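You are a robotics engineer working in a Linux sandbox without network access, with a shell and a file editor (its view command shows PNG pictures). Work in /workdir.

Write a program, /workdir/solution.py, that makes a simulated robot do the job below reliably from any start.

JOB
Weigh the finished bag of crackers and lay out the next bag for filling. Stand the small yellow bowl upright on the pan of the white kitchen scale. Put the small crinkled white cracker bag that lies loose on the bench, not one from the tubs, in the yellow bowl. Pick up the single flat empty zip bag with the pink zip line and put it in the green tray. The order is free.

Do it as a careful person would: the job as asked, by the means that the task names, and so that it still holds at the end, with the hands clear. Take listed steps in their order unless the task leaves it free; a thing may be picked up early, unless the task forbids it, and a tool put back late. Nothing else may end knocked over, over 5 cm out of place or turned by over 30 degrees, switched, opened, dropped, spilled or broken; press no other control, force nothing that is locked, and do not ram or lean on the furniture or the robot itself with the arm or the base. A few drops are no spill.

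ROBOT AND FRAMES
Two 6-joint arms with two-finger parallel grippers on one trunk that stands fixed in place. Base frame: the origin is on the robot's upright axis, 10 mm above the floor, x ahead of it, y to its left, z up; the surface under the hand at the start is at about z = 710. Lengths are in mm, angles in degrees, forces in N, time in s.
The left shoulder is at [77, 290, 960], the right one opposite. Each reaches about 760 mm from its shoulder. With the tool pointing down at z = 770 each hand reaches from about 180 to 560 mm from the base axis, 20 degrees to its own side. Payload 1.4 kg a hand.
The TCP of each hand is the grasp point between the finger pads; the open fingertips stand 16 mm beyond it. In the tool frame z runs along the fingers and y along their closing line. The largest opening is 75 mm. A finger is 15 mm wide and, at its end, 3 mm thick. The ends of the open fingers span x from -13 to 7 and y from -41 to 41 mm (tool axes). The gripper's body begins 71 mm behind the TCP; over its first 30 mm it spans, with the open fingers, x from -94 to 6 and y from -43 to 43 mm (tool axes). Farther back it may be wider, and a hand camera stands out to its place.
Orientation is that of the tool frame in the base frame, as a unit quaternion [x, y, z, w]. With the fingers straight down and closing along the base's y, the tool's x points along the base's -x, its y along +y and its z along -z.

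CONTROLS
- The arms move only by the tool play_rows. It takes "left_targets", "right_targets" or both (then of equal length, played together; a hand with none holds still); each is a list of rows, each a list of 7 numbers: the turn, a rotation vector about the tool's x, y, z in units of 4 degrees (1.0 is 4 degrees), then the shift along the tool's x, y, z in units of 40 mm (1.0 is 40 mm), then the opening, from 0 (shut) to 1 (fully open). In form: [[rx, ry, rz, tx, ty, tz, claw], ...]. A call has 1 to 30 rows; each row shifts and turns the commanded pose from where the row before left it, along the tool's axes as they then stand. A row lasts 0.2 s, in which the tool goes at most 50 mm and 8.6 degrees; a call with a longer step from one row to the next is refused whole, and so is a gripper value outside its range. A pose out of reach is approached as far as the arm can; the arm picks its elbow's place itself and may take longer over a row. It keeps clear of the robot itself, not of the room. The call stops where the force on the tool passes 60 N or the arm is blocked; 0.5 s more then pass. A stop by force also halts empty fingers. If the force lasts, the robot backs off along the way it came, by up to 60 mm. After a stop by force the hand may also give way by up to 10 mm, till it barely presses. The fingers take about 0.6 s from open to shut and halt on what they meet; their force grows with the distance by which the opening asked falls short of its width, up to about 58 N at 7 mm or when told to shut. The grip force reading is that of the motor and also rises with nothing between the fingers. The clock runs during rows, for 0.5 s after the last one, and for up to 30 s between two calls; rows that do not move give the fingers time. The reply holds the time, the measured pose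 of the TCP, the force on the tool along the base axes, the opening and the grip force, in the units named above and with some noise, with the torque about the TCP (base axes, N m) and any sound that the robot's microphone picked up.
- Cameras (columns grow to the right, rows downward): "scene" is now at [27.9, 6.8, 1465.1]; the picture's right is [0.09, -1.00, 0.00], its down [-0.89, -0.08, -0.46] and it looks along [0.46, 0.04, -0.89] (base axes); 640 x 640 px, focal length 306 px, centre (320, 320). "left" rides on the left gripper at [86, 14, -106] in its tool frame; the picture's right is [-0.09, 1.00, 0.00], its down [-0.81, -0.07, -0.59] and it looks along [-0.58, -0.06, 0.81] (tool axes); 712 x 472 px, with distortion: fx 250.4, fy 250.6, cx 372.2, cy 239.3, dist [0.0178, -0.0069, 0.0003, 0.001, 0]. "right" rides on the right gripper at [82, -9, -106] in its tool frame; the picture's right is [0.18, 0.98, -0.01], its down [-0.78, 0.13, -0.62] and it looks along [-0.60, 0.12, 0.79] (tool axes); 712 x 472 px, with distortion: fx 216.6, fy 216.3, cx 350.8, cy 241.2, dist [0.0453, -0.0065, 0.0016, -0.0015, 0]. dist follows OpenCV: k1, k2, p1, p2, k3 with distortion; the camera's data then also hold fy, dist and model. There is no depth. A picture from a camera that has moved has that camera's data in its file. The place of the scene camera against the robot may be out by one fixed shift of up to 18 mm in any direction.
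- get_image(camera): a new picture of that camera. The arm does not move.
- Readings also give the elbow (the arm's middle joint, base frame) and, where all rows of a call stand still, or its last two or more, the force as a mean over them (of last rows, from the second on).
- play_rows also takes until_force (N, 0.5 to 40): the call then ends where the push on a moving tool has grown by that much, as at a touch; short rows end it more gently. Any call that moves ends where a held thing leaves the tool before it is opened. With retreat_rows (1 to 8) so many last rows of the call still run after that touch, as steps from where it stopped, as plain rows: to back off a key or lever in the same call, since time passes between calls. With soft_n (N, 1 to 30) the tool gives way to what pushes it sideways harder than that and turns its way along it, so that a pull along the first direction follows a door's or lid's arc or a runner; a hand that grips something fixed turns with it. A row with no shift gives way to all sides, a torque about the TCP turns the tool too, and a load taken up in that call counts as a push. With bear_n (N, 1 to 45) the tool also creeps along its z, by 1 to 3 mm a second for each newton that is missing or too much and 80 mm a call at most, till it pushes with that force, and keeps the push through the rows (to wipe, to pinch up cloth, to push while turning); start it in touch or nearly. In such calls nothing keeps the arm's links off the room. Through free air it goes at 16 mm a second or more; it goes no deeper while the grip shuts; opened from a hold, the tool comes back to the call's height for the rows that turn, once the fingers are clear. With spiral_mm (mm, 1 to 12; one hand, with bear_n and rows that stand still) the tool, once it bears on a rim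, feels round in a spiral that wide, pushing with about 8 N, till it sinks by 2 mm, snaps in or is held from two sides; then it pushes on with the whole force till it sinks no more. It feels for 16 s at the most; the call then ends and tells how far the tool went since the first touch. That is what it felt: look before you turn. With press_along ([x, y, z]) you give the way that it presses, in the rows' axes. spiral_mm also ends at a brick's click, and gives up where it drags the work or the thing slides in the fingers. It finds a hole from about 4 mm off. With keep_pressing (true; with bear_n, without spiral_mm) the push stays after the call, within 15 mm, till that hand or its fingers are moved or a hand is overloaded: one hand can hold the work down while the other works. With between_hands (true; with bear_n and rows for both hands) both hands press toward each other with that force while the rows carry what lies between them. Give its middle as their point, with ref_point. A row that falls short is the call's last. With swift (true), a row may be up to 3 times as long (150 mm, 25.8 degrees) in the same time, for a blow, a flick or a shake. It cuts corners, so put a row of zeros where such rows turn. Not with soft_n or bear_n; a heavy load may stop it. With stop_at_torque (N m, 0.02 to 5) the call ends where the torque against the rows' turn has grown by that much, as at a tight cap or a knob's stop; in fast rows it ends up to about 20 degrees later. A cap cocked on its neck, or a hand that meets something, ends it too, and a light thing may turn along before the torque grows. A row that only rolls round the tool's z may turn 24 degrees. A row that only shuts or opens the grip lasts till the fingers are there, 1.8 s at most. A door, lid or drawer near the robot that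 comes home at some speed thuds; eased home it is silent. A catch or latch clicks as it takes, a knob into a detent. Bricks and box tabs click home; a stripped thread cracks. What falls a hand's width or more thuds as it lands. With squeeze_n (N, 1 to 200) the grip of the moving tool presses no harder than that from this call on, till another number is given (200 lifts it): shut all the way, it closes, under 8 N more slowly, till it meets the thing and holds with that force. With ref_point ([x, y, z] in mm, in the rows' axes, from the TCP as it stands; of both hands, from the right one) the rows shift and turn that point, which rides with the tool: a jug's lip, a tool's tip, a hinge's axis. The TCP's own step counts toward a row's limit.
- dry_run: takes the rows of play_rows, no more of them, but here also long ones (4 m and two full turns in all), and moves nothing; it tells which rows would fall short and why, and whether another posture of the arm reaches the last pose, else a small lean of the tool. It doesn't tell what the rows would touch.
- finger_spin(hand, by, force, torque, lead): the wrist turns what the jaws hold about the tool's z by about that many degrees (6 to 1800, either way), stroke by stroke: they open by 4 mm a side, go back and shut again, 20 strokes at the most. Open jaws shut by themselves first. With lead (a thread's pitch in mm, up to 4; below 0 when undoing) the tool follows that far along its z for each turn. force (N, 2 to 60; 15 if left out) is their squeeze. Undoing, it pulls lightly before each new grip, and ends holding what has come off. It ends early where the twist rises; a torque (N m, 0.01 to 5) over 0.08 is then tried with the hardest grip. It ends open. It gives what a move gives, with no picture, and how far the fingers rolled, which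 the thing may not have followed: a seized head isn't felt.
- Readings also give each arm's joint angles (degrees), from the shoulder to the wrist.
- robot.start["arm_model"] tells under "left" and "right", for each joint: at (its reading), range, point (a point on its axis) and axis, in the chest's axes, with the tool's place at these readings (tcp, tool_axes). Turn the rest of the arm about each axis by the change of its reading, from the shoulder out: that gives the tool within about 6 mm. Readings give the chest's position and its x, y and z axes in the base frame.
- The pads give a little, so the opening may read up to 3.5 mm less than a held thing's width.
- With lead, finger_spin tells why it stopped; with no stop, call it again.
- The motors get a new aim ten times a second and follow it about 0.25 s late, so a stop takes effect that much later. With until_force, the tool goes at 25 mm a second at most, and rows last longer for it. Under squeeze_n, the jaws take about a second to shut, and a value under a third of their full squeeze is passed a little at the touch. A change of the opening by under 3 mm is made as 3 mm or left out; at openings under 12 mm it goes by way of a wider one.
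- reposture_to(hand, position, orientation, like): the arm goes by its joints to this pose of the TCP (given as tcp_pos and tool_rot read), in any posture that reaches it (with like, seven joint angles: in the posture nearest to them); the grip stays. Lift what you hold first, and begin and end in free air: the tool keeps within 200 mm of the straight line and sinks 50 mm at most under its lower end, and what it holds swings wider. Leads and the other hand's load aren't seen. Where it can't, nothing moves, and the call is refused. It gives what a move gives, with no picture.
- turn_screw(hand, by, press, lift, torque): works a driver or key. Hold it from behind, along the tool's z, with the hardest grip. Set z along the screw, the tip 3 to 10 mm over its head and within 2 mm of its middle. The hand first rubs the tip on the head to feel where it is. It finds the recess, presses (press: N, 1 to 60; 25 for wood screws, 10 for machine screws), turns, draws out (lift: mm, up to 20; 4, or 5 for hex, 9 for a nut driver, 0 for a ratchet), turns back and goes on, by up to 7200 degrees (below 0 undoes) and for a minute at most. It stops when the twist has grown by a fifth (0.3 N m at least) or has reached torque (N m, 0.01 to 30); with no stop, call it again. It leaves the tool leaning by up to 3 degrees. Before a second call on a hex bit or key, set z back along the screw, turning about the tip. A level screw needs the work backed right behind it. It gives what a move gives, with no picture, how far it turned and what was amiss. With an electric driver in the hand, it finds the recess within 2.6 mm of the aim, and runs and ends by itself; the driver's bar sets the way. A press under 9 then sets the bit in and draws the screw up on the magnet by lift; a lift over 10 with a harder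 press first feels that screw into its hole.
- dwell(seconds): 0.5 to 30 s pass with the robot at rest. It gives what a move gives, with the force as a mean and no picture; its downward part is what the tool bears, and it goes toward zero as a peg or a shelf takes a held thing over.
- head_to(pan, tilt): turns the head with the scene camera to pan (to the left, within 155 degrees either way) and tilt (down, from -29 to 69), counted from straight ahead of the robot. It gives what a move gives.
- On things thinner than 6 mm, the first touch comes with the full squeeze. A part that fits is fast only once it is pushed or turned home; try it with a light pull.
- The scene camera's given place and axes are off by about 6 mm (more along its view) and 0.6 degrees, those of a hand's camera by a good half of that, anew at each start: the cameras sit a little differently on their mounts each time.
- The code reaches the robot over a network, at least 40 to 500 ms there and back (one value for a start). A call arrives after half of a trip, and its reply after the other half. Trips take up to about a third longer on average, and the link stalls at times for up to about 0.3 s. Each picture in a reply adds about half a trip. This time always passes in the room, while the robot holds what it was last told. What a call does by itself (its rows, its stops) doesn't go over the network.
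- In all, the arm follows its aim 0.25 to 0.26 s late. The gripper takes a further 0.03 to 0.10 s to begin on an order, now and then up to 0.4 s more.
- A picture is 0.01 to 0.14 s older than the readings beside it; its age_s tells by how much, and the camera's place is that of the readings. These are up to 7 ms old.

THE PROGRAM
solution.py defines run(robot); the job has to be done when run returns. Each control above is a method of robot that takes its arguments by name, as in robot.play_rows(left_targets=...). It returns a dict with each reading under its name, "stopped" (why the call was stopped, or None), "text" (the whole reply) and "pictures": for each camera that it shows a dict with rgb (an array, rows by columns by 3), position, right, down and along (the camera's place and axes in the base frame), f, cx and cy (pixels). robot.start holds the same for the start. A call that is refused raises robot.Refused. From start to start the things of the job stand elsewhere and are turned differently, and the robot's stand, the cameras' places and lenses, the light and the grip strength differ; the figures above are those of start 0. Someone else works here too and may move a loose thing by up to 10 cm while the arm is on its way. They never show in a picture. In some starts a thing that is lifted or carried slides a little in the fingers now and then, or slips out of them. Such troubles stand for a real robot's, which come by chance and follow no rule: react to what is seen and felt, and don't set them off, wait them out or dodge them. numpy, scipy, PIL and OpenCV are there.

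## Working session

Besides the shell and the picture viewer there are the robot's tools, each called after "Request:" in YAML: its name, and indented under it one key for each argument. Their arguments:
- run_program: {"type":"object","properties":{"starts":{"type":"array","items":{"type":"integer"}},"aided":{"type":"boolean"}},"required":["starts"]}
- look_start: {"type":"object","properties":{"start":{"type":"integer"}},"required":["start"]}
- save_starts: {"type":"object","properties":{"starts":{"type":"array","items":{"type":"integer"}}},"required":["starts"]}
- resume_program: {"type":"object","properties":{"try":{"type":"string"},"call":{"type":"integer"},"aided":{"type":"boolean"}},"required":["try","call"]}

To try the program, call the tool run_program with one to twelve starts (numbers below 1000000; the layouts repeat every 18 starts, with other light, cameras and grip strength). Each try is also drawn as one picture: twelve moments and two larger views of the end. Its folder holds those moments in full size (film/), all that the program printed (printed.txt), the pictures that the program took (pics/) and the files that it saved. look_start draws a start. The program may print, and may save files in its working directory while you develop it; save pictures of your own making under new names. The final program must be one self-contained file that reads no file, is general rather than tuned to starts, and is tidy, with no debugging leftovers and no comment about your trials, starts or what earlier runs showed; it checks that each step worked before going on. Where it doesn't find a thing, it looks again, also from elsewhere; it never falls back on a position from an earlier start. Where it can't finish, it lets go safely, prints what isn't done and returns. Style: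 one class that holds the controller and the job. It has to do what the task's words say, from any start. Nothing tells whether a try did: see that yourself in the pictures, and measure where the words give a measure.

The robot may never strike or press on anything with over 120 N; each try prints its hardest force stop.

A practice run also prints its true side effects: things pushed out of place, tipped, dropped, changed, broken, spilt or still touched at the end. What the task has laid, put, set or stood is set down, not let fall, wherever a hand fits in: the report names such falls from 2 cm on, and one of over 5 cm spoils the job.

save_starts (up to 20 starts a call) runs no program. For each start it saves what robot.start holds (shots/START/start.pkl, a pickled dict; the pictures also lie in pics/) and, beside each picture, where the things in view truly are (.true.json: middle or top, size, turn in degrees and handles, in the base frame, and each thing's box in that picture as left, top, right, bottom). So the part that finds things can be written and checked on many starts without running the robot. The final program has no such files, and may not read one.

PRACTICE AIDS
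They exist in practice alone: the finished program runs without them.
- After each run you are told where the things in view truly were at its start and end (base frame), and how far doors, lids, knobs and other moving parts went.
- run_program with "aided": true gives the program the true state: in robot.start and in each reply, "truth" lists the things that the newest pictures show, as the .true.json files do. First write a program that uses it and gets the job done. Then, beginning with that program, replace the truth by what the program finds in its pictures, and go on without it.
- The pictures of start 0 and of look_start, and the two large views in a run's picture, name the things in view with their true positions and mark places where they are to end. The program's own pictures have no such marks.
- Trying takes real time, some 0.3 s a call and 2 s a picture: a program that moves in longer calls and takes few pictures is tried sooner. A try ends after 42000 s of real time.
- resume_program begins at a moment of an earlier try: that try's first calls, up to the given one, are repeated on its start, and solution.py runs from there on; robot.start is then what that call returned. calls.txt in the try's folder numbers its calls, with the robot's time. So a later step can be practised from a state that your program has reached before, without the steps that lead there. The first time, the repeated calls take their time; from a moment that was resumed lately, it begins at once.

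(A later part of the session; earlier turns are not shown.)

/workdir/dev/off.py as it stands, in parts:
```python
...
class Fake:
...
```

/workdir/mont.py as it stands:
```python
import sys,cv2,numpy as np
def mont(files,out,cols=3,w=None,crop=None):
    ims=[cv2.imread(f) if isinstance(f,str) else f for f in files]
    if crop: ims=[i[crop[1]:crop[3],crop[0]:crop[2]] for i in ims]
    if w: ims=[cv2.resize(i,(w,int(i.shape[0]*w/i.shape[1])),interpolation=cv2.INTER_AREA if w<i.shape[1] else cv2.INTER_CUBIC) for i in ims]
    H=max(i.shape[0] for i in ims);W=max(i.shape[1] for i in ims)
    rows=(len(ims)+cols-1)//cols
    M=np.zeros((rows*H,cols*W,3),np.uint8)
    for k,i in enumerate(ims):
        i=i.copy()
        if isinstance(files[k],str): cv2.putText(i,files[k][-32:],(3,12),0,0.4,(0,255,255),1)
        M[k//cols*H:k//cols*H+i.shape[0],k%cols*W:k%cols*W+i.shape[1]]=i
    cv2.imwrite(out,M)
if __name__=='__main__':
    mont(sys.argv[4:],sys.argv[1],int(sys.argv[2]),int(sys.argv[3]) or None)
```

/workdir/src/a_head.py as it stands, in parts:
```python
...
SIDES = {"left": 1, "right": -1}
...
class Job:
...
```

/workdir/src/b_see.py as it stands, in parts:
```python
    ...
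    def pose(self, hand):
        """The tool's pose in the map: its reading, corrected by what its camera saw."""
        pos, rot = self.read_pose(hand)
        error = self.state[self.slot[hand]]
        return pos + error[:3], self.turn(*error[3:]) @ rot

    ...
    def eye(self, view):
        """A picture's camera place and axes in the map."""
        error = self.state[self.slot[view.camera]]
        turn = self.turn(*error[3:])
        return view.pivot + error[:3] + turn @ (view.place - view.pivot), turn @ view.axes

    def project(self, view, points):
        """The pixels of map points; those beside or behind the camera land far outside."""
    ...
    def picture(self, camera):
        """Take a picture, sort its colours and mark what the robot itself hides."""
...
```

Request:
run_program:
  starts: [32]
  aided: true

```text
start 32: the program ran to its end; ended at 209 s after 152 calls; force stops 0; side effects: none; picture: runs/014_start32/film.png
truly, at the start (base frame, mm): small yellow bowl middle [285.0, 122.0, 749.0], turned 92.0 degrees; kitchen scale pan top [476.0, 223.0, 743.0], turned 42.0 degrees; fresh cracker bag middle [412.0, -30.0, 735.0], turned -79.0 degrees; weighing bowl top [285.0, 122.0, 729.0], turned 92.0 degrees; empty zip bag middle [449.0, -155.0, 726.0], its own corners [[411.0, -197.0, 726.0], [472.0, -207.0, 726.0], [487.0, -116.0, 725.0], [426.0, -106.0, 725.0]], 100% lying open; green tray top [618.0, -393.0, 729.0], turned -33.0 degrees; mixed cracker bag middle [549.0, 99.0, 891.0], turned -124.0 degrees; mixed cracker bag middle [535.0, 24.0, 878.0], turned -87.0 degrees; mixed cracker bag middle [547.0, 81.0, 826.0], turned -131.0 degrees; mixed cracker bag middle [571.0, 39.0, 923.0], turned 107.0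 degrees; mixed cracker bag middle [594.0, 62.0, 913.0], turned -138.0 degrees; kitchen scale middle [488.0, 209.0, 734.0], turned 42.0 degrees; mixed cracker bag middle [595.0, 102.0, 865.0], turned -126.0 degrees; mixed cracker bag middle [542.0, 10.0, 828.0], turned -71.0 degrees; mixed cracker bag middle [611.0, 130.0, 913.0], turned -157.0 degrees; mixed cracker bag middle [570.0, -32.0, 905.0], turned 13.0 degrees
truly, at the end (base frame, mm): small yellow bowl middle [478.0, 216.0, 767.0], turned 135.0 degrees; kitchen scale pan top [476.0, 223.0, 743.0], turned 42.0 degrees; fresh cracker bag middle [475.0, 218.0, 760.0]; weighing bowl top [478.0, 216.0, 747.0], turned 135.0 degrees; empty zip bag middle [549.0, -350.0, 732.0], its own corners [[508.0, -375.0, 732.0], [565.0, -395.0, 729.0], [592.0, -332.0, 729.0], [536.0, -305.0, 730.0]], 84% lying open; green tray top [618.0, -393.0, 729.0], turned -33.0 degrees; hanging edge of the table cloth middle [415.0, -301.0, 667.0], its own corners [[266.0, -142.0, 506.0], [572.0, -473.0, 679.0], [572.0, -473.0, 705.0], [257.0, -130.0, 705.0]], 37% lying open; kitchen scale middle [488.0, 210.0, 734.0], turned 42.0 degrees
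truly, parts that move: kitchen scale tare button slides from 0 (shut) to 2 (open) mm: -0 at the start, -0 to -0 on the way, -0 at the end
627,36,-90) sc(483,210,-48) tr(614,-394,-33) cr(474,216,0 h27 t0,0) zi(445,-157,81)
PLAN zip bag right cost 1.9 off [-0.  -0.7 17.7] ypr [-9. 15.  0.] loc [-90.  15.  -0.] {'tu': 39, 'tr': 39} 3.6s
  mv r [ 446. -157.  103.] [-9. 15.  0.] x1 err [ 3.  -2.1  5.3] [ 0.6 -0.5  0.2] F[-7. -4.  0.] g31.6
164 LOOK 29 right z726 e[-1.6  2.1  1.5 -1.1 -2.8  4.4] zi(445,-158,80)
  mv r [ 446. -158.   46.] [-10.  15.   0.] x2 err [ 1.8  0.3 -0.9] [-0.1 -0.2 -0.2] F[1. 0. 2.] g31.6
167 LOOK 30 right z726 e[-2.2  2.9  0.6 -0.9 -3.1  4.6] zi(445,-158,80)
  mv r [ 446. -158.   22.] [-10.  15.   0.] x4 err [-0.6 -0.5 -1.7] [-0.1  0.1 -0.2] F[-2. -1.  1.] g31.6
  nudge [ -0.  -0. -10.] [ 2.6  0.6 -5.7] z 14.2 [-10.  15.   0.] [-3.4, -1.2, 2.3]
  nudge [ -0.  -0. -14.] [ 0.5  0.7 -0.3] z 13.9 [-10.  15.   0.] [-4.2, -2.1, 9.7]
  fingers 0 1.7 56.6
  mv r [ 457. -155.   85.] [-10.  17.  -1.] x2 err [0.5 0.4 1.4] [ 0.1 -0.2 -0.2] F[ 2. -0. -2.] g1.7
182 LOOK 31 scene z726 e[-4.  10.2  6.1  0.7  0.2 -0.4] bo(471,215,-102 h18 t0,-0) tu(628,35,-90) sc(484,209,-48) cr(477,216,0 h27 t0,0)
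182 LOOK 32 right z726 e[-2.   2.7  0.6 -0.8 -2.9  4.3]
  mv r [ 502. -254.   85.] [-13.  16.  -1.] x2 err [0.2 0.4 1. ] [-0.   0.1 -0.3] F[0. 2. 1.] g1.7
188 LOOK 33 scene z726 e[-4.2 10.   6.2  0.7  0.2 -0.4] bo(472,215,-108 h17 t0,-1) tu(628,35,-90) sc(484,209,-48) cr(478,216,0 h27 t0,0)
188 LOOK 34 right z726 e[-1.7  2.3  0.5 -0.7 -2.5  3.6]
  mv r [ 547. -352.   85.] [-15.  15.  -0.] x1 err [-1.1  0.5 -0.7] [-0.   0.1  0.1] F[-13.   2.   0.] g1.7
194 LOOK 35 scene z726 e[-4.4  9.8  6.3  0.7  0.1 -0.4] bo(472,215,-112 h17 t0,-1) tu(628,35,-90) sc(484,209,-48) tr(613,-396,-33) cr(478,216,0 h26 t0,0)
194 LOOK 36 right z726 e[-1.5  2.   0.4 -0.6 -2.1  3.1]
  mv r [ 547. -352.   55.] [-15.  15.  -0.] x1 err [ 2.2 -0.1  3.2] [-0.2 -0.2 -0.1] F[-1. -0.  1.] g1.7
  mv r [ 547. -352.   25.] [-15.  15.  -0.] x1 err [-0.6 -0.1  0.9] [ 0.1 -0.2 -0. ] F[-4. -0.  3.] g1.7
  fingers 45.0 44.5 0.2
  mv r [ 538. -350.   61.] [-15.  15.  -0.] x1 err [ -1.1  -0.3 -12.8] [0.1 0.8 0.1] F[ 3.  0. -2.] g44.5
  mv r [ 536. -350.  105.] [-15.  14.  -0.] x1 err [-3.7  0.3 -1.1] [-0.   0.7 -0.1] F[-0.  0. -2.] g44.5
  mv r [ 250. -450.  274.] [-0.  0. -0.] x1 err [ 1.   0.3 -1. ] [ 0.8 -0.5 -0.2] F[ 0.  1. -4.] g44.5
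209 LOOK 37 scene z726 e[-4.5  9.5  6.4  0.8  0.1 -0.4] bo(473,215,-117 h17 t0,-1) tu(628,35,-90) sc(484,209,-48) tr(613,-395,-33) cr(478,216,0 h26 t0,0) zi(546,-357,70 h4 t0,0)
END time 208.6 calls 152
```

```bash
cd /workdir && ls runs/014_start32 | head -8 | tr '\n' ' '; head -70 runs/014_start32/printed.txt | grep -v "LOOK.*scene" | cut -c1-170; cat > dev/vs.py <<'E'
import sys; sys.path[:0]=['/workdir']
from mont import *; import glob
# usage: cols width run:idx,idx run:idx ...
fs=[]
for a in sys.argv[3:]:
    r,i=a.split(':'); F=sorted(glob.glob(f'/workdir/runs/*{r}/v*.jpg')); fs+=[F[k] for k in eval('['+i+']')]
mont(fs,'/workdir/tmp/a.png',int(sys.argv[1]),int(sys.argv[2]))
E
python3 dev/vs.py 4 480 014_start32:1,2,4,8,10,13,15,17,21,25,27,29,30,32,36,37
```

```text
calls.txt film film.png log.pkl pics printed.txt solution.py v000.jpg   mv l [250. 450. 285.] [-0.  0. -0.] x1 err [-2.2  0.3  1.2] [ 0.7 -0.2  0. ] F[-4. -3. -4.] g75.1
  mv r [ 250. -450.  285.] [-0.  0. -0.] x1 err [-4.7  2.   1. ] [-0.3  0.8 -0.1] F[-4.  2. -3.] g75.1
PLAN cracker bag left cost 1.8 off [ 0.  0. 21.] ypr [12. 24. -0.] loc [-0. 24. -0.] {'bo': 57, 'cr': 6, 'tu': 51} 1.7s
  mv l [415. -46. 106.] [12. 24. -0.] x1 err [ 2.7 -2.6  8.7] [-1.1  0.2 -0.2] F[ 3. -2.  0.] g75.1
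14 LOOK 1 left z729 e[ 5.1 -0.3 -3.6  3.6  1.5  1.9] sc(480,193,-48) cr(406,-46,12) zi(444,-172,81)
  mv l [406. -46.  49.] [12. 24.  0.] x3 err [-0.5 -0.6  1.6] [-0.4 -0.2 -0.2] F[ 2. -2. -2.] g75.1
18 LOOK 2 left z730 e[ 5.4  0.3 -4.4  3.6  1.6  1.9] sc(479,193,-48) cr(405,-46,12) zi(443,-172,81)
  mv l [405. -46.  21.] [12. 24.  0.] x2 err [-0.9 -1.2 -0.4] [-0.3  0.  -0.1] F[-1.  1.  1.] g75.1
  fingers 47.0 47.3 0.0
   dry: left hand would fall short: row 3 (row 3: the arm would meet the robot's body; short by 43.0 mm and 0.0 degrees; no clear posture reaches the last pos
   dry: left hand would fall short: row 3 (row 3: the arm would meet the robot's body; short by 45.0 mm and 0.0 degrees; no clear posture reaches the last pos
   dry: left hand would fall short: row 3 (row 3: the arm would meet the robot's body; short by 46.0 mm and 0.0 degrees; no clear posture reaches the last pos
   dry: left hand would fall short: row 3 (row 3: the arm would meet the robot's body; short by 41.0 mm and 0.0 degrees; no clear posture reaches the last pos
  mv l [404. -47.  88.] [12. 24.  0.] x2 err [ 0.6 -0.6 -0.1] [ 0.2  0.1 -0.1] F[ 0. -0. -3.] g47.3
28 LOOK 4 left z730 e[ 5.   0.2 -4.4  3.6  1.8  1.8] sc(479,193,-48) zi(443,-172,81)
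   dry: left hand would fall short: row 3 (row 3: the arm would meet the robot's body; short by 38.0 mm and 0.0 degrees; no clear posture reaches the last pos
   dry: left hand would fall short: row 3 (row 3: the arm would meet the robot's body; short by 40.0 mm and 0.0 degrees; no clear posture reaches the last pos
   dry: left hand would fall short: row 3 (row 3: the arm would meet the robot's body; short by 41.0 mm and 0.0 degrees; no clear posture reaches the last pos
   dry: left hand would fall short: row 3 (row 3: the arm would meet the robot's body; short by 35.0 mm and 0.0 degrees; no clear posture reaches the last pos
  mv l [339.  28.  88.] [-17.  24.   0.] x1 err [-0.1 -3.3  4.4] [-0.5 -0.5  0.3] F[ 3. -5. -2.] g47.3
34 LOOK 6 left z730 e[ 4.5 -0.9 -4.   3.2  2.1  1. ] sc(479,194,-48) zi(443,-171,81)
   dry: left hand would fall short: row 2 (row 2: the arm would meet the robot's body; short by 41.0 mm and 0.0 degrees; no clear posture reaches the last pos
   dry: left hand would fall short: row 2 (row 2: the arm would meet the robot's body; short by 42.0 mm and 0.0 degrees; no clear posture reaches the last pos
  mv l [274. 105.  88.] [-45.  24.  -0.] x1 err [ 2.4 -0.8  0.6] [-0.1 -0.2 -0.2] F[ 3. -4. -2.] g47.3
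41 LOOK 8 left z730 e[ 0.7 -6.  -3.8  3.5  2.4  1.8] bo(277,108,-94) sc(482,196,-48)
  mv l [276. 108.  59.] [-45.  24.  -0.] x2 err [-0.3  1.4 -0.3] [-0.  -0.2 -0.1] F[-2. -0.  3.] g47.3
  mv l [276. 108.  30.] [-45.  24.  -0.] x1 err [ 0.2 -0.1 -0.7] [ 0.2 -0.  -0.2] F[0. 1. 4.] g47.3
  fingers 64.0 63.9 0.0
  mv l [269. 117.  67.] [-45.  24.  -0.] x1 err [-0.3 -0.5 -3.2] [0.2 0.4 0. ] F[ 2. -3. -3.] g63.9
  mv l [268. 117. 105.] [-45.  24.   0.] x1 err [-3.6  4.3 -3.3] [0.5 0.6 0.1] F[ 0. -1. -5.] g63.9
  mv l [250. 450. 270.] [-0.  0. -0.] x1 err [ 1.5 -4.   0.3] [-0.4 -0.9 -0.2] F[-4. -5. -3.] g63.9
   dry: left hand would fall short: row 5 (row 5: the arm would meet the robot's body; short by 80.0 mm and 0.0 degrees; no clear posture reaches the last pos
PLAN bowl left cost 1.3 off [-54.6  31.5  40. ] ypr [-35.   0.  30.] loc [60.  0. 30.] {'bo': -12, 'cr': 23, 'sc': 29} 2.2s
  mv l [312. 160. 125.] [-35.   0.  30.] x1 err [-1.   4.1 -0.4] [0.2 0.1 0.2] F[-7.  0.  0.] g32.0
62 LOOK 10 left z728 e[ 0.2 -9.2  0.9  3.3  3.   1.1] bo(279,115,-94) sc(482,199,-48) cr(282,121,-40 h9 t0,0)
  mv l [315. 167.  68.] [-34.   0.  30.] x2 err [-0.5  0.1 -1.2] [-0.2 -0.2  0.1] F[-0. -0.  2.] g32.0
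65 LOOK 11 left z727 e[ 0.6 -9.3  1.6  3.3  3.5  0.9] bo(279,115,-95) sc(482,199,-48) cr(279,117,-40 h9 t0,0)
  mv l [315. 167.  40.] [-35.   0.  30.] x1 err [-0.6  0.5  1.4] [0.1 0.2 0.3] F[-2. -0.  3.] g32.0
  fingers 0 0.0 0.0
  mv l [313. 168.  78.] [-35.   0.  30.] x2 err [-0.1 -0.5  1.1] [ 0.   0.1 -0.1] F[ 4.  0. -3.] g0.0
72 LOOK 13 left z728 e[ 1.6 -6.9  1.2  3.   3.5  0.9] sc(482,201,-48) cr(273,138,-30 h49 t0,0)
Trying again: the bowl is not in the fingers.
  mv l [313. 170.  81.] [-35.   0.  31.] x1 err [ 0.2  1.  -1.1] [0.  0.1 0.1] F[-2.  0. -2.] g0.0
  fingers 32.0 32.0 0.0
  mv l [324. 182. 118.] [-35.   0.  30.] x1 err [-0.9 -2.2 -0.2] [-0.3  0.1  0.3] F[ 6. -1. -1.] g32.0
  mv l [250. 450. 272.] [-0.  0. -0.] x1 err [ 0.8 -1.8 -1.7] [-0.2 -0.4 -0.2] F[-0. -1. -2.] g32.0
PLAN bowl left cost 1.1 off [-60.9  16.3  40. ] ypr [-19.  -0.  30.] loc [75.  0. 30.] {'bo': -12, 'cr': 22, 'sc': 39} 1.9s
  mv l [287. 150. 125.] [-19.  -0.  30.] x1 err [1.1 7.2 3.3] [ 0.6 -0.7  0. ] F[-0.  1.  1.] g32.0
89 LOOK 15 left z728 e[-0.4 -7.1 -0.5  3.6  3.2  1.4] bo(267,91,-93) sc(484,204,-48) cr(273,89,-40 h9 t0,0)
  mv l [287. 151.  67.] [-19.   1.  31.] x2 err [-1.2 -0.8 -1.1] [ 0.1  0.4 -0.1] F[-3. -0.  3.] g32.0
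92 LOOK 16 left z727 e[-0.1 -7.5  1.1  5.5  3.   1.6] bo(267,91,-94) cr(266,93,-30 h9 t0,0)
  mv l [288. 151.  39.] [-20.   1.  31.] x1 err [-0.7 -0.3 -1.4] [0.1 0.4 0.1] F[-2. -0.  2.] g32.0
  fingers 0 0.0 42.9
  mv l [287. 150.  78.] [-19.   0.  31.] x1 err [-2.1  1.2 -6.4] [0.2 0.8 0.1] F[-0. -1. -2.] g0.0
98 LOOK 18 left z727 e[ 0.1 -5.8  1.1  5.3  2.9  1.6] cr(257,111,-30 h42 t0,0)
Trying again: the bowl is not in the fingers.
  mv l [285. 153.  74.] [-19.  -0.  31.] x1 err [0.1 0.1 0. ] [0. 0. 0.] F[-0.  0. -2.] g0.0
  fingers 32.0 32.0 0.1
  mv l [291. 169. 111.] [-19.  -1.  31.] x1 err [-2.3 -0.3 -1.2] [0.  0.2 0.1] F[-2. -0. -2.] g32.0
  mv l [250. 450. 273.] [-0.  0. -0.] x1 err [-0.9  0.2 -1. ] [-0.6 -1.6 -0.1] F[-3. -5. -3.] g32.0
PLAN bowl left cost 1.1 off [-60.9  16.3  40. ] ypr [-17.   0.  30.] loc [75.  0. 30.] {'bo': -12, 'cr': 23, 'sc': 49} 2.4s
```

View /workdir/tmp/a.png

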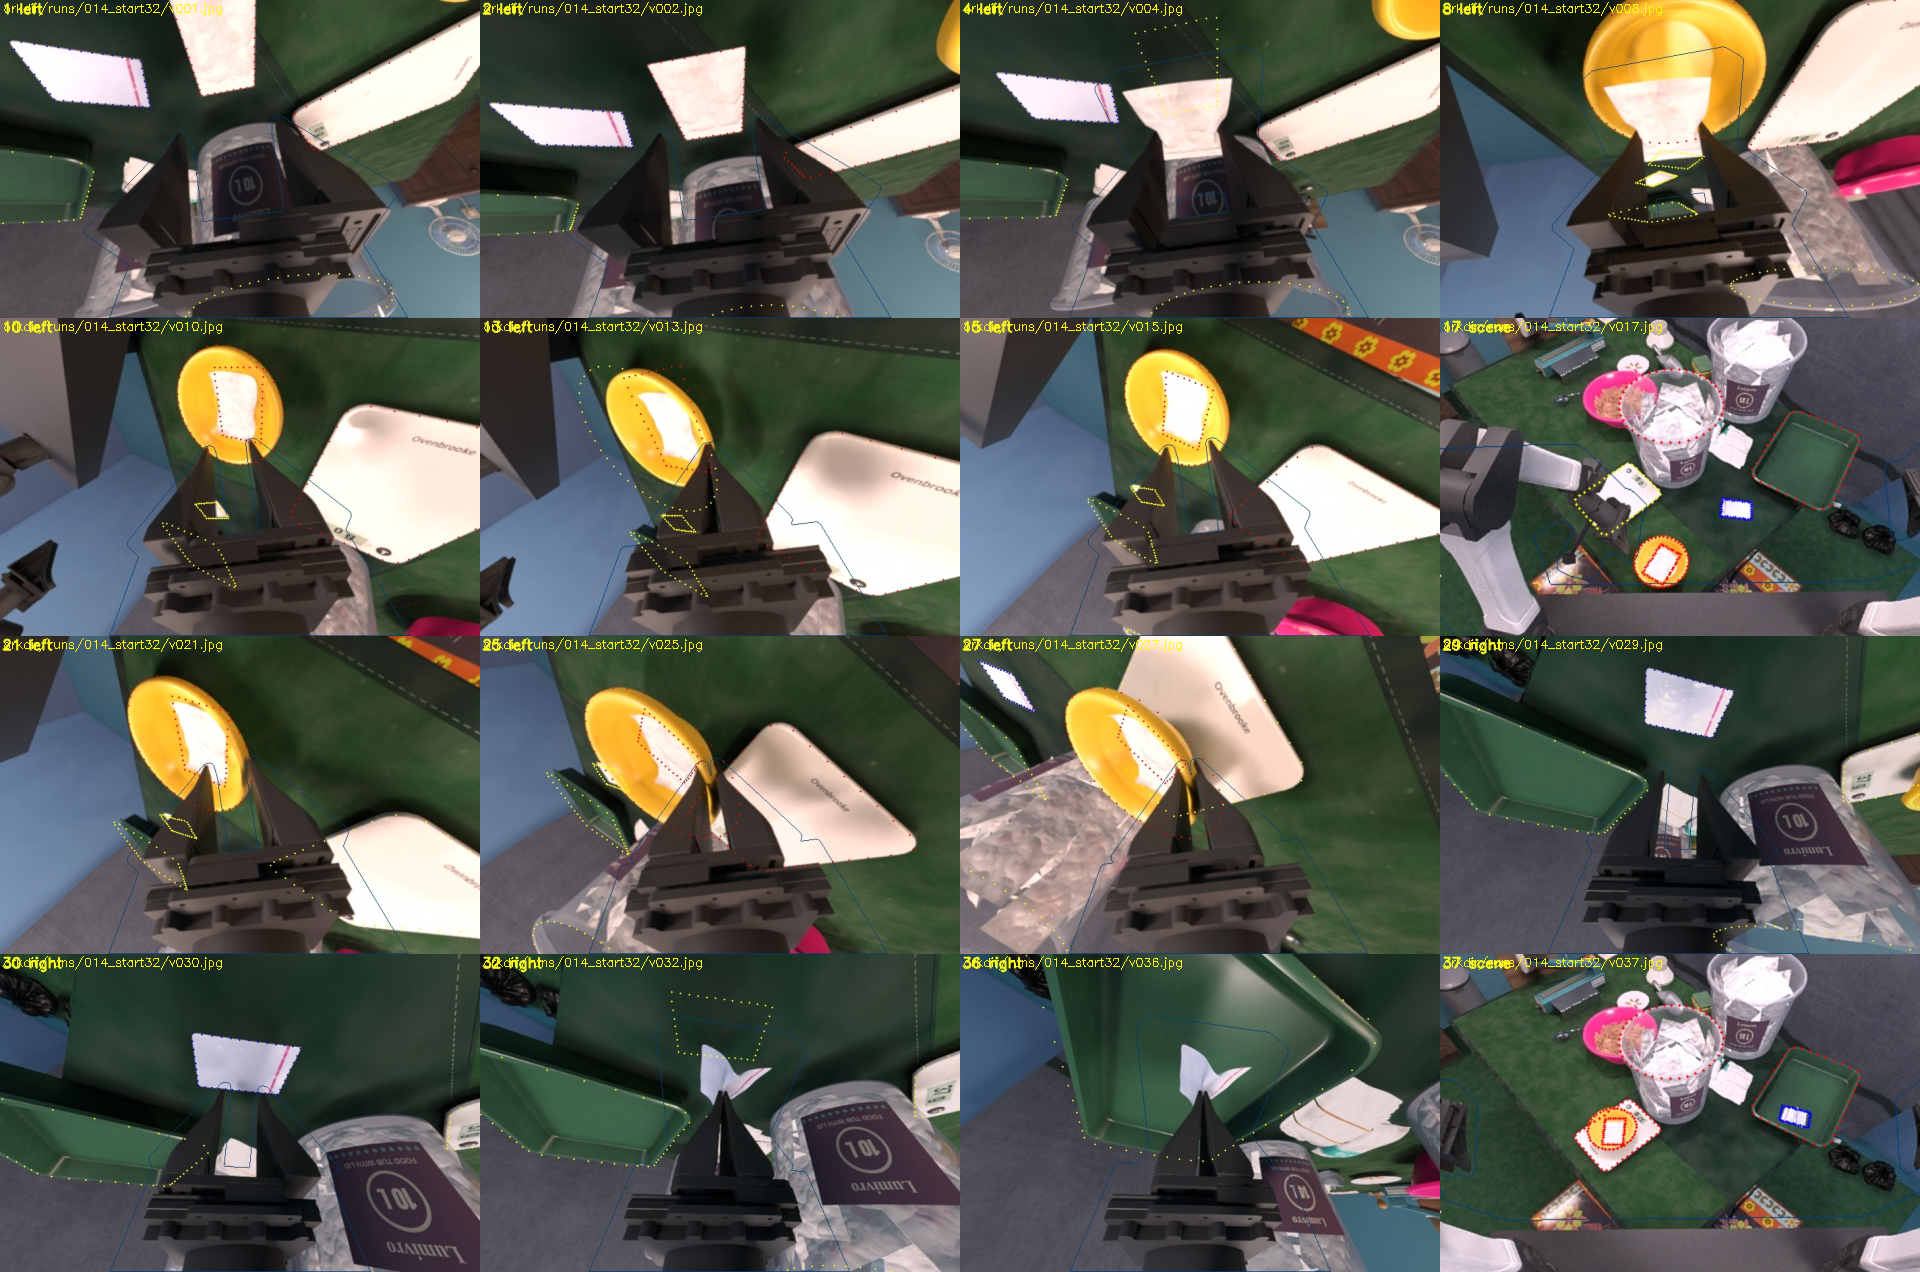

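```bash
cd /workdir && sed -i "s/^mont(fs,/mont([cv2.imread(f) for f in fs],/" dev/vs.py && cat > tmp/f1.py <<'E'
import sys; sys.path[:0]=['/workdir/dev']
from off import *
ims=[];acc=[]
for f in sorted(glob.glob('shots/*/start.pkl')):
    S=pickle.load(open(f,'rb'))
    for h in SIDES:
        e=dict(read=S,pic=S['pictures'][h]); r=Fake([e]); r.e=e; j=Job(r); v=j.picture(h); p,R=j.pose(h); g=S[h+'_finger_gap']/2
        Z,Y=np.mgrid[45:-35:-.25,-70:70:.25]; u=j.project(v,p+np.dstack([Z*0+7,Y,Z])@R.T).astype(np.float32)
        im=cv2.remap(e['pic']['rgb'][:,:,::-1],u,None,cv2.INTER_CUBIC); im=(255*(im/255.)**.5).astype(np.uint8); acc.append(im.copy()); ims.append(im)
ims=[np.median(acc,0).astype(np.uint8)]+ims[2:13]
for im in ims:
    for s in(1,-1):
        cv2.polylines(im,[np.array([[(70+s*y)*4,(45-z)*4] for y,z in[(37.5,-35),(37.5,16),(40.5,16),(40.5+21,-35)]],np.int32)],False,(0,0,255))
mont(ims,'tmp/a.png',3,560); print(len(acc))
E
python3 tmp/f1.py
```

```text
50
```

View /workdir/tmp/a.png

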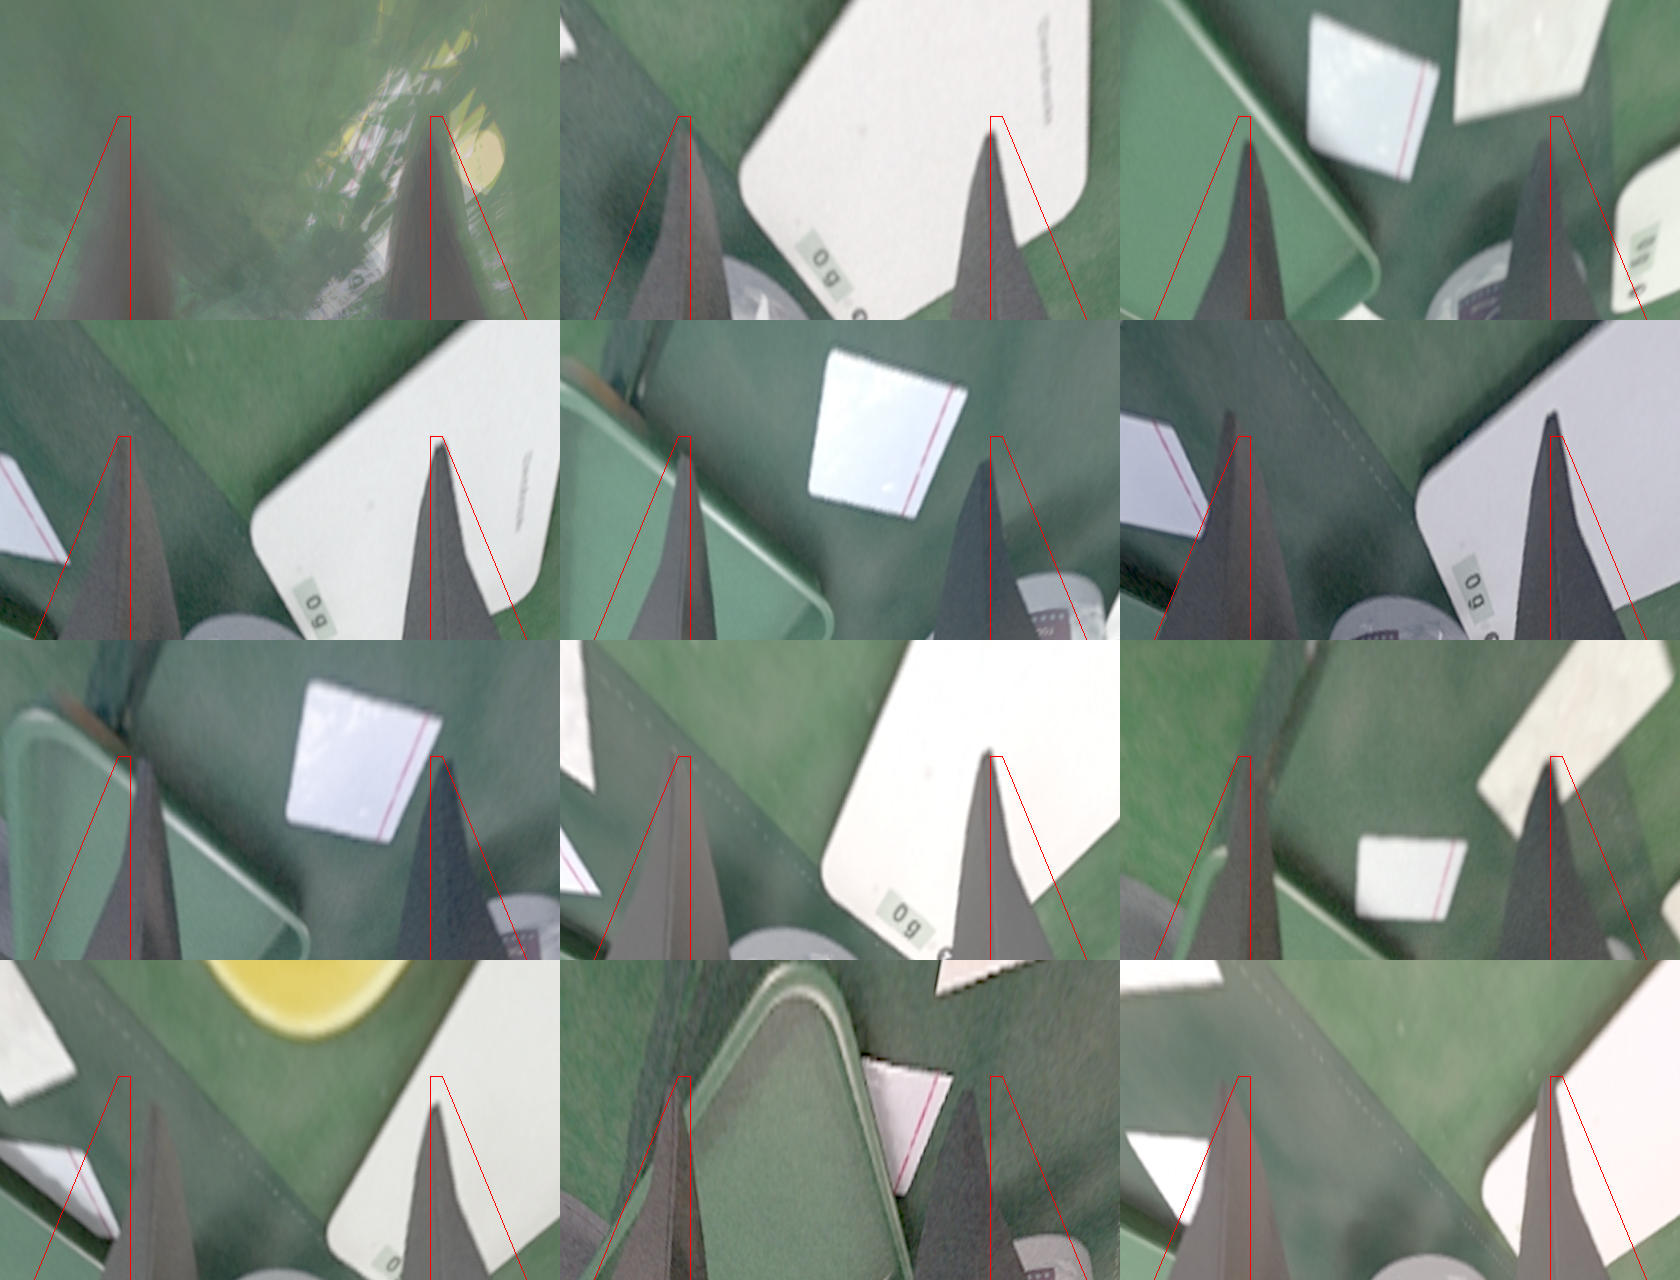

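```bash
cd /workdir && cat > tmp/f2.py <<'E'
import sys; sys.path[:0]=['/workdir/dev']
from off import *
V=[]
for f in sorted(glob.glob('runs/013_*/log.pkl')):
    L=pickle.load(open(f,'rb'))['log']
    for h,I in(('left',(1,4)),('right',(2,5))):
        vs=[]
        for i in I:
            e=L[i]; r=Fake([e]); r.e=e; j=Job(r); vs.append((j,j.picture(h),e))
        V.append(vs)
Z=np.array([16,6,-14,-32,-46.]); par=np.array([1,3,6.5,14,21, -4,-16,-41,-62,-79.])
def pts(par,g):
    z=np.arange(14,-42,-4.); out=[]
    for s in(1,-1):
        out.append([np.c_[z*0+7,s*(g+np.interp(-z-d,-Z,par[:5])),z+d] for d in(0,.5)])
        out.append([np.c_[np.interp(-z-d,-Z,par[5:]),z*0+s*g,z+d] for d in(0,.5)])
    return np.concatenate(out,1)
def score(j,v,par,D):
    p,R=j.pose(v.camera); P=pts(par,j.reading[v.camera+'_finger_gap']/2); u=j.project(v,p+P@R.T); t=u[1]-u[0]; n=t[:,::-1]*[1,-1]/np.linalg.norm(t,axis=1)[:,None]
    u=j.project(v,p+(P[0]+D[:,None])@R.T); a,b=[cv2.remap(v.shade,(u+s*n).astype(np.float32),None,cv2.INTER_LINEAR) for s in(-1.2,1.2)]
    return np.sqrt(np.linalg.norm(a-b,axis=2)).mean(1)
G=np.stack(np.meshgrid(np.arange(-10,10.1,.67),np.arange(-10,10.1,1.),np.arange(-15,15.1,1.5)),-1).reshape(-1,3)
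def axes(j,v):
    p,R=j.pose(v.camera); c=(p-v.place)@R; c/=np.linalg.norm(c); b=np.cross(c,[0,1,0]); return np.array([np.cross(b,c),b,c])
for it in range(5):
    A=[axes(*vs[0][:2]) for vs in V]
    S=[[score(j,v,par,G@a) for j,v,_ in vs] for vs,a in zip(V,A)]; D=np.array([G[sum(s).argmax()] for s in S])
    print(it,par,'mean',D.mean(0),'sd',D.std(0),'pair diff',np.std([G[s[0].argmax()]-G[s[1].argmax()] for s in S],0),np.mean([sum(s).max() for s in S]).round(3))
    for k in range(10):
        c=[par+np.eye(10)[k]*d*(.3 if k<5 else 1.2) for d in range(-5,6)]
        par=c[np.argmax([sum(score(j,v,q,d[None]@a)[0] for vs,d,a in zip(V,D,A) for j,v,_ in vs) for q in c])]
ims=[]
for vs,d,a in list(zip(V,D,A))[14:20]:
    j,v,e=vs[0]; p,R=j.pose(v.camera); im=cv2.resize((255*(e['pic']['rgb'][:,:,::-1]/255.)**.5).astype(np.uint8),None,fx=2,fy=2); u=j.project(v,p+(pts(par,37.5)[0]+d@a)@R.T)*2+.5
    for q in u: cv2.circle(im,tuple(q.round().astype(int).tolist()),1,(0,0,255),-1)
    c=u.mean(0).astype(int); ims.append(im[c[1]-130:c[1]+130,c[0]-260:c[0]+260])
mont(ims,'tmp/a.png',3,520)
E
python3 tmp/f2.py
```

```text
0 [  1.    3.    6.5  14.   21.   -4.  -16.  -41.  -62.  -79. ] mean [-0.4  2.  -3.1] sd [2.3 2.3 3.7] pair diff [1.2 1.1 5.2] 1.225
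1 [  0.4   2.7   6.5  14.3  20.4  -7.6 -14.8 -35.  -56.  -81.4] mean [-0.3  2.4 -4.1] sd [2.3 2.2 4. ] pair diff [0.4 0.8 1.8] 1.343
2 [  0.7   2.4   6.5  14.6  20.1 -10.  -16.  -30.2 -50.  -87.4] mean [-0.3  2.4 -4.1] sd [2.4 2.1 4. ] pair diff [0.4 0.7 1.5] 1.469
3 [  0.7   2.4   6.5  14.6  20.1 -10.  -17.2 -30.2 -44.  -81.4] mean [-0.3  2.5 -4. ] sd [2.4 2.1 3.7] pair diff [0.4 0.5 1.1] 1.582
4 [  0.7   2.7   6.5  14.6  20.4  -8.8 -17.2 -30.2 -41.6 -75.4] mean [-0.3  2.4 -3.8] sd [2.4 2.2 3.8] pair diff [0.3 0.5 0.8] 1.615
```

View /workdir/tmp/a.png

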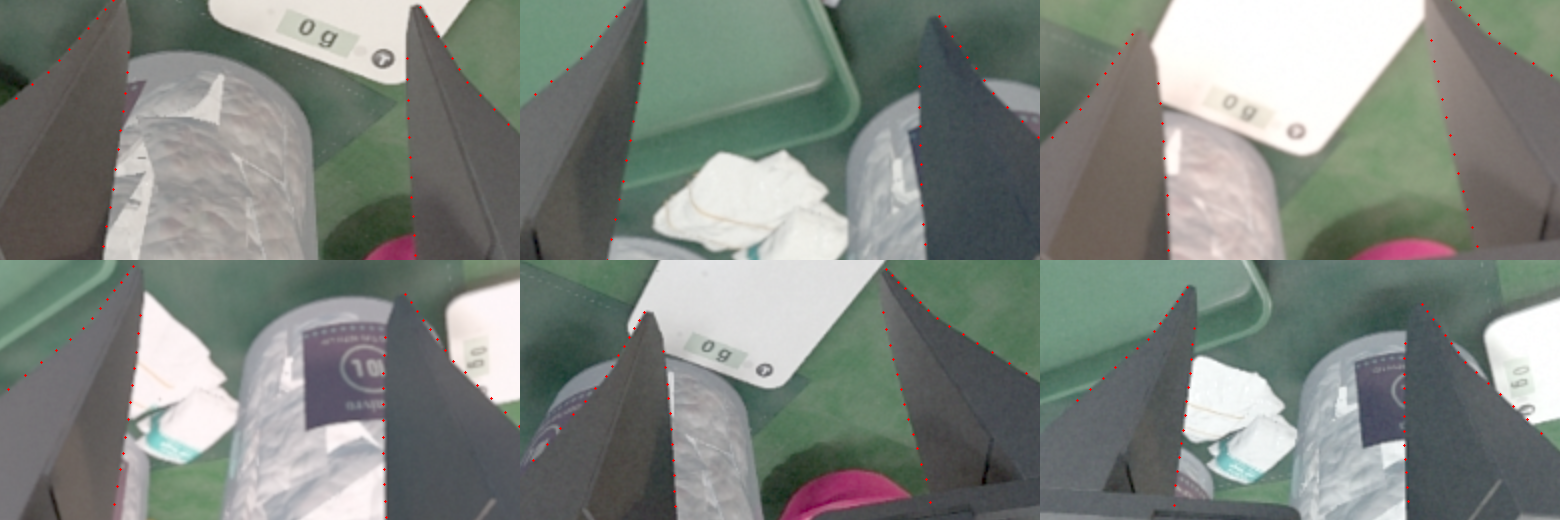

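```bash
cd /workdir && python3 - <<'E'
s=open('tmp/f2.py').read()
s=s[:s.index('for it in range(5)')]+'''
par=np.array([0.7,2.6,6.5,14.6,20.3,-10,-17,-30.2,-42,-51])
for f in sorted(glob.glob('shots/*/start.pkl')):
    S=pickle.load(open(f,'rb'))
    for h in SIDES:
        e=dict(read=S,pic=S['pictures'][h]); r=Fake([e]); r.e=e; j=Job(r); V.append([(j,j.picture(h),e)])
A=[axes(*vs[0][:2]) for vs in V]
S=[[score(j,v,par,G@a) for j,v,_ in vs] for vs,a in zip(V,A)]; D=np.array([G[sum(s).argmax()] for s in S]); T=np.array([d@a for d,a in zip(D,A)])
print(D.mean(0),D.std(0),abs(D-D.mean(0)).max(0),T.mean(0),T[::2].mean(0),T[1::2].mean(0),T.std(0),np.mean([sum(s).max() for s in S[:24]]))
'''
exec(s)
E
```

```text
[-0.7  1.7 -3.4] [2.4 2.2 4. ] [ 4.7  5.3 10.1] [ 0.7 -0.7 -3.8] [ 0.7 -0.9 -3.6] [ 0.7 -0.5 -4. ] [3.1 2.3 3.4] 1.6679224
```

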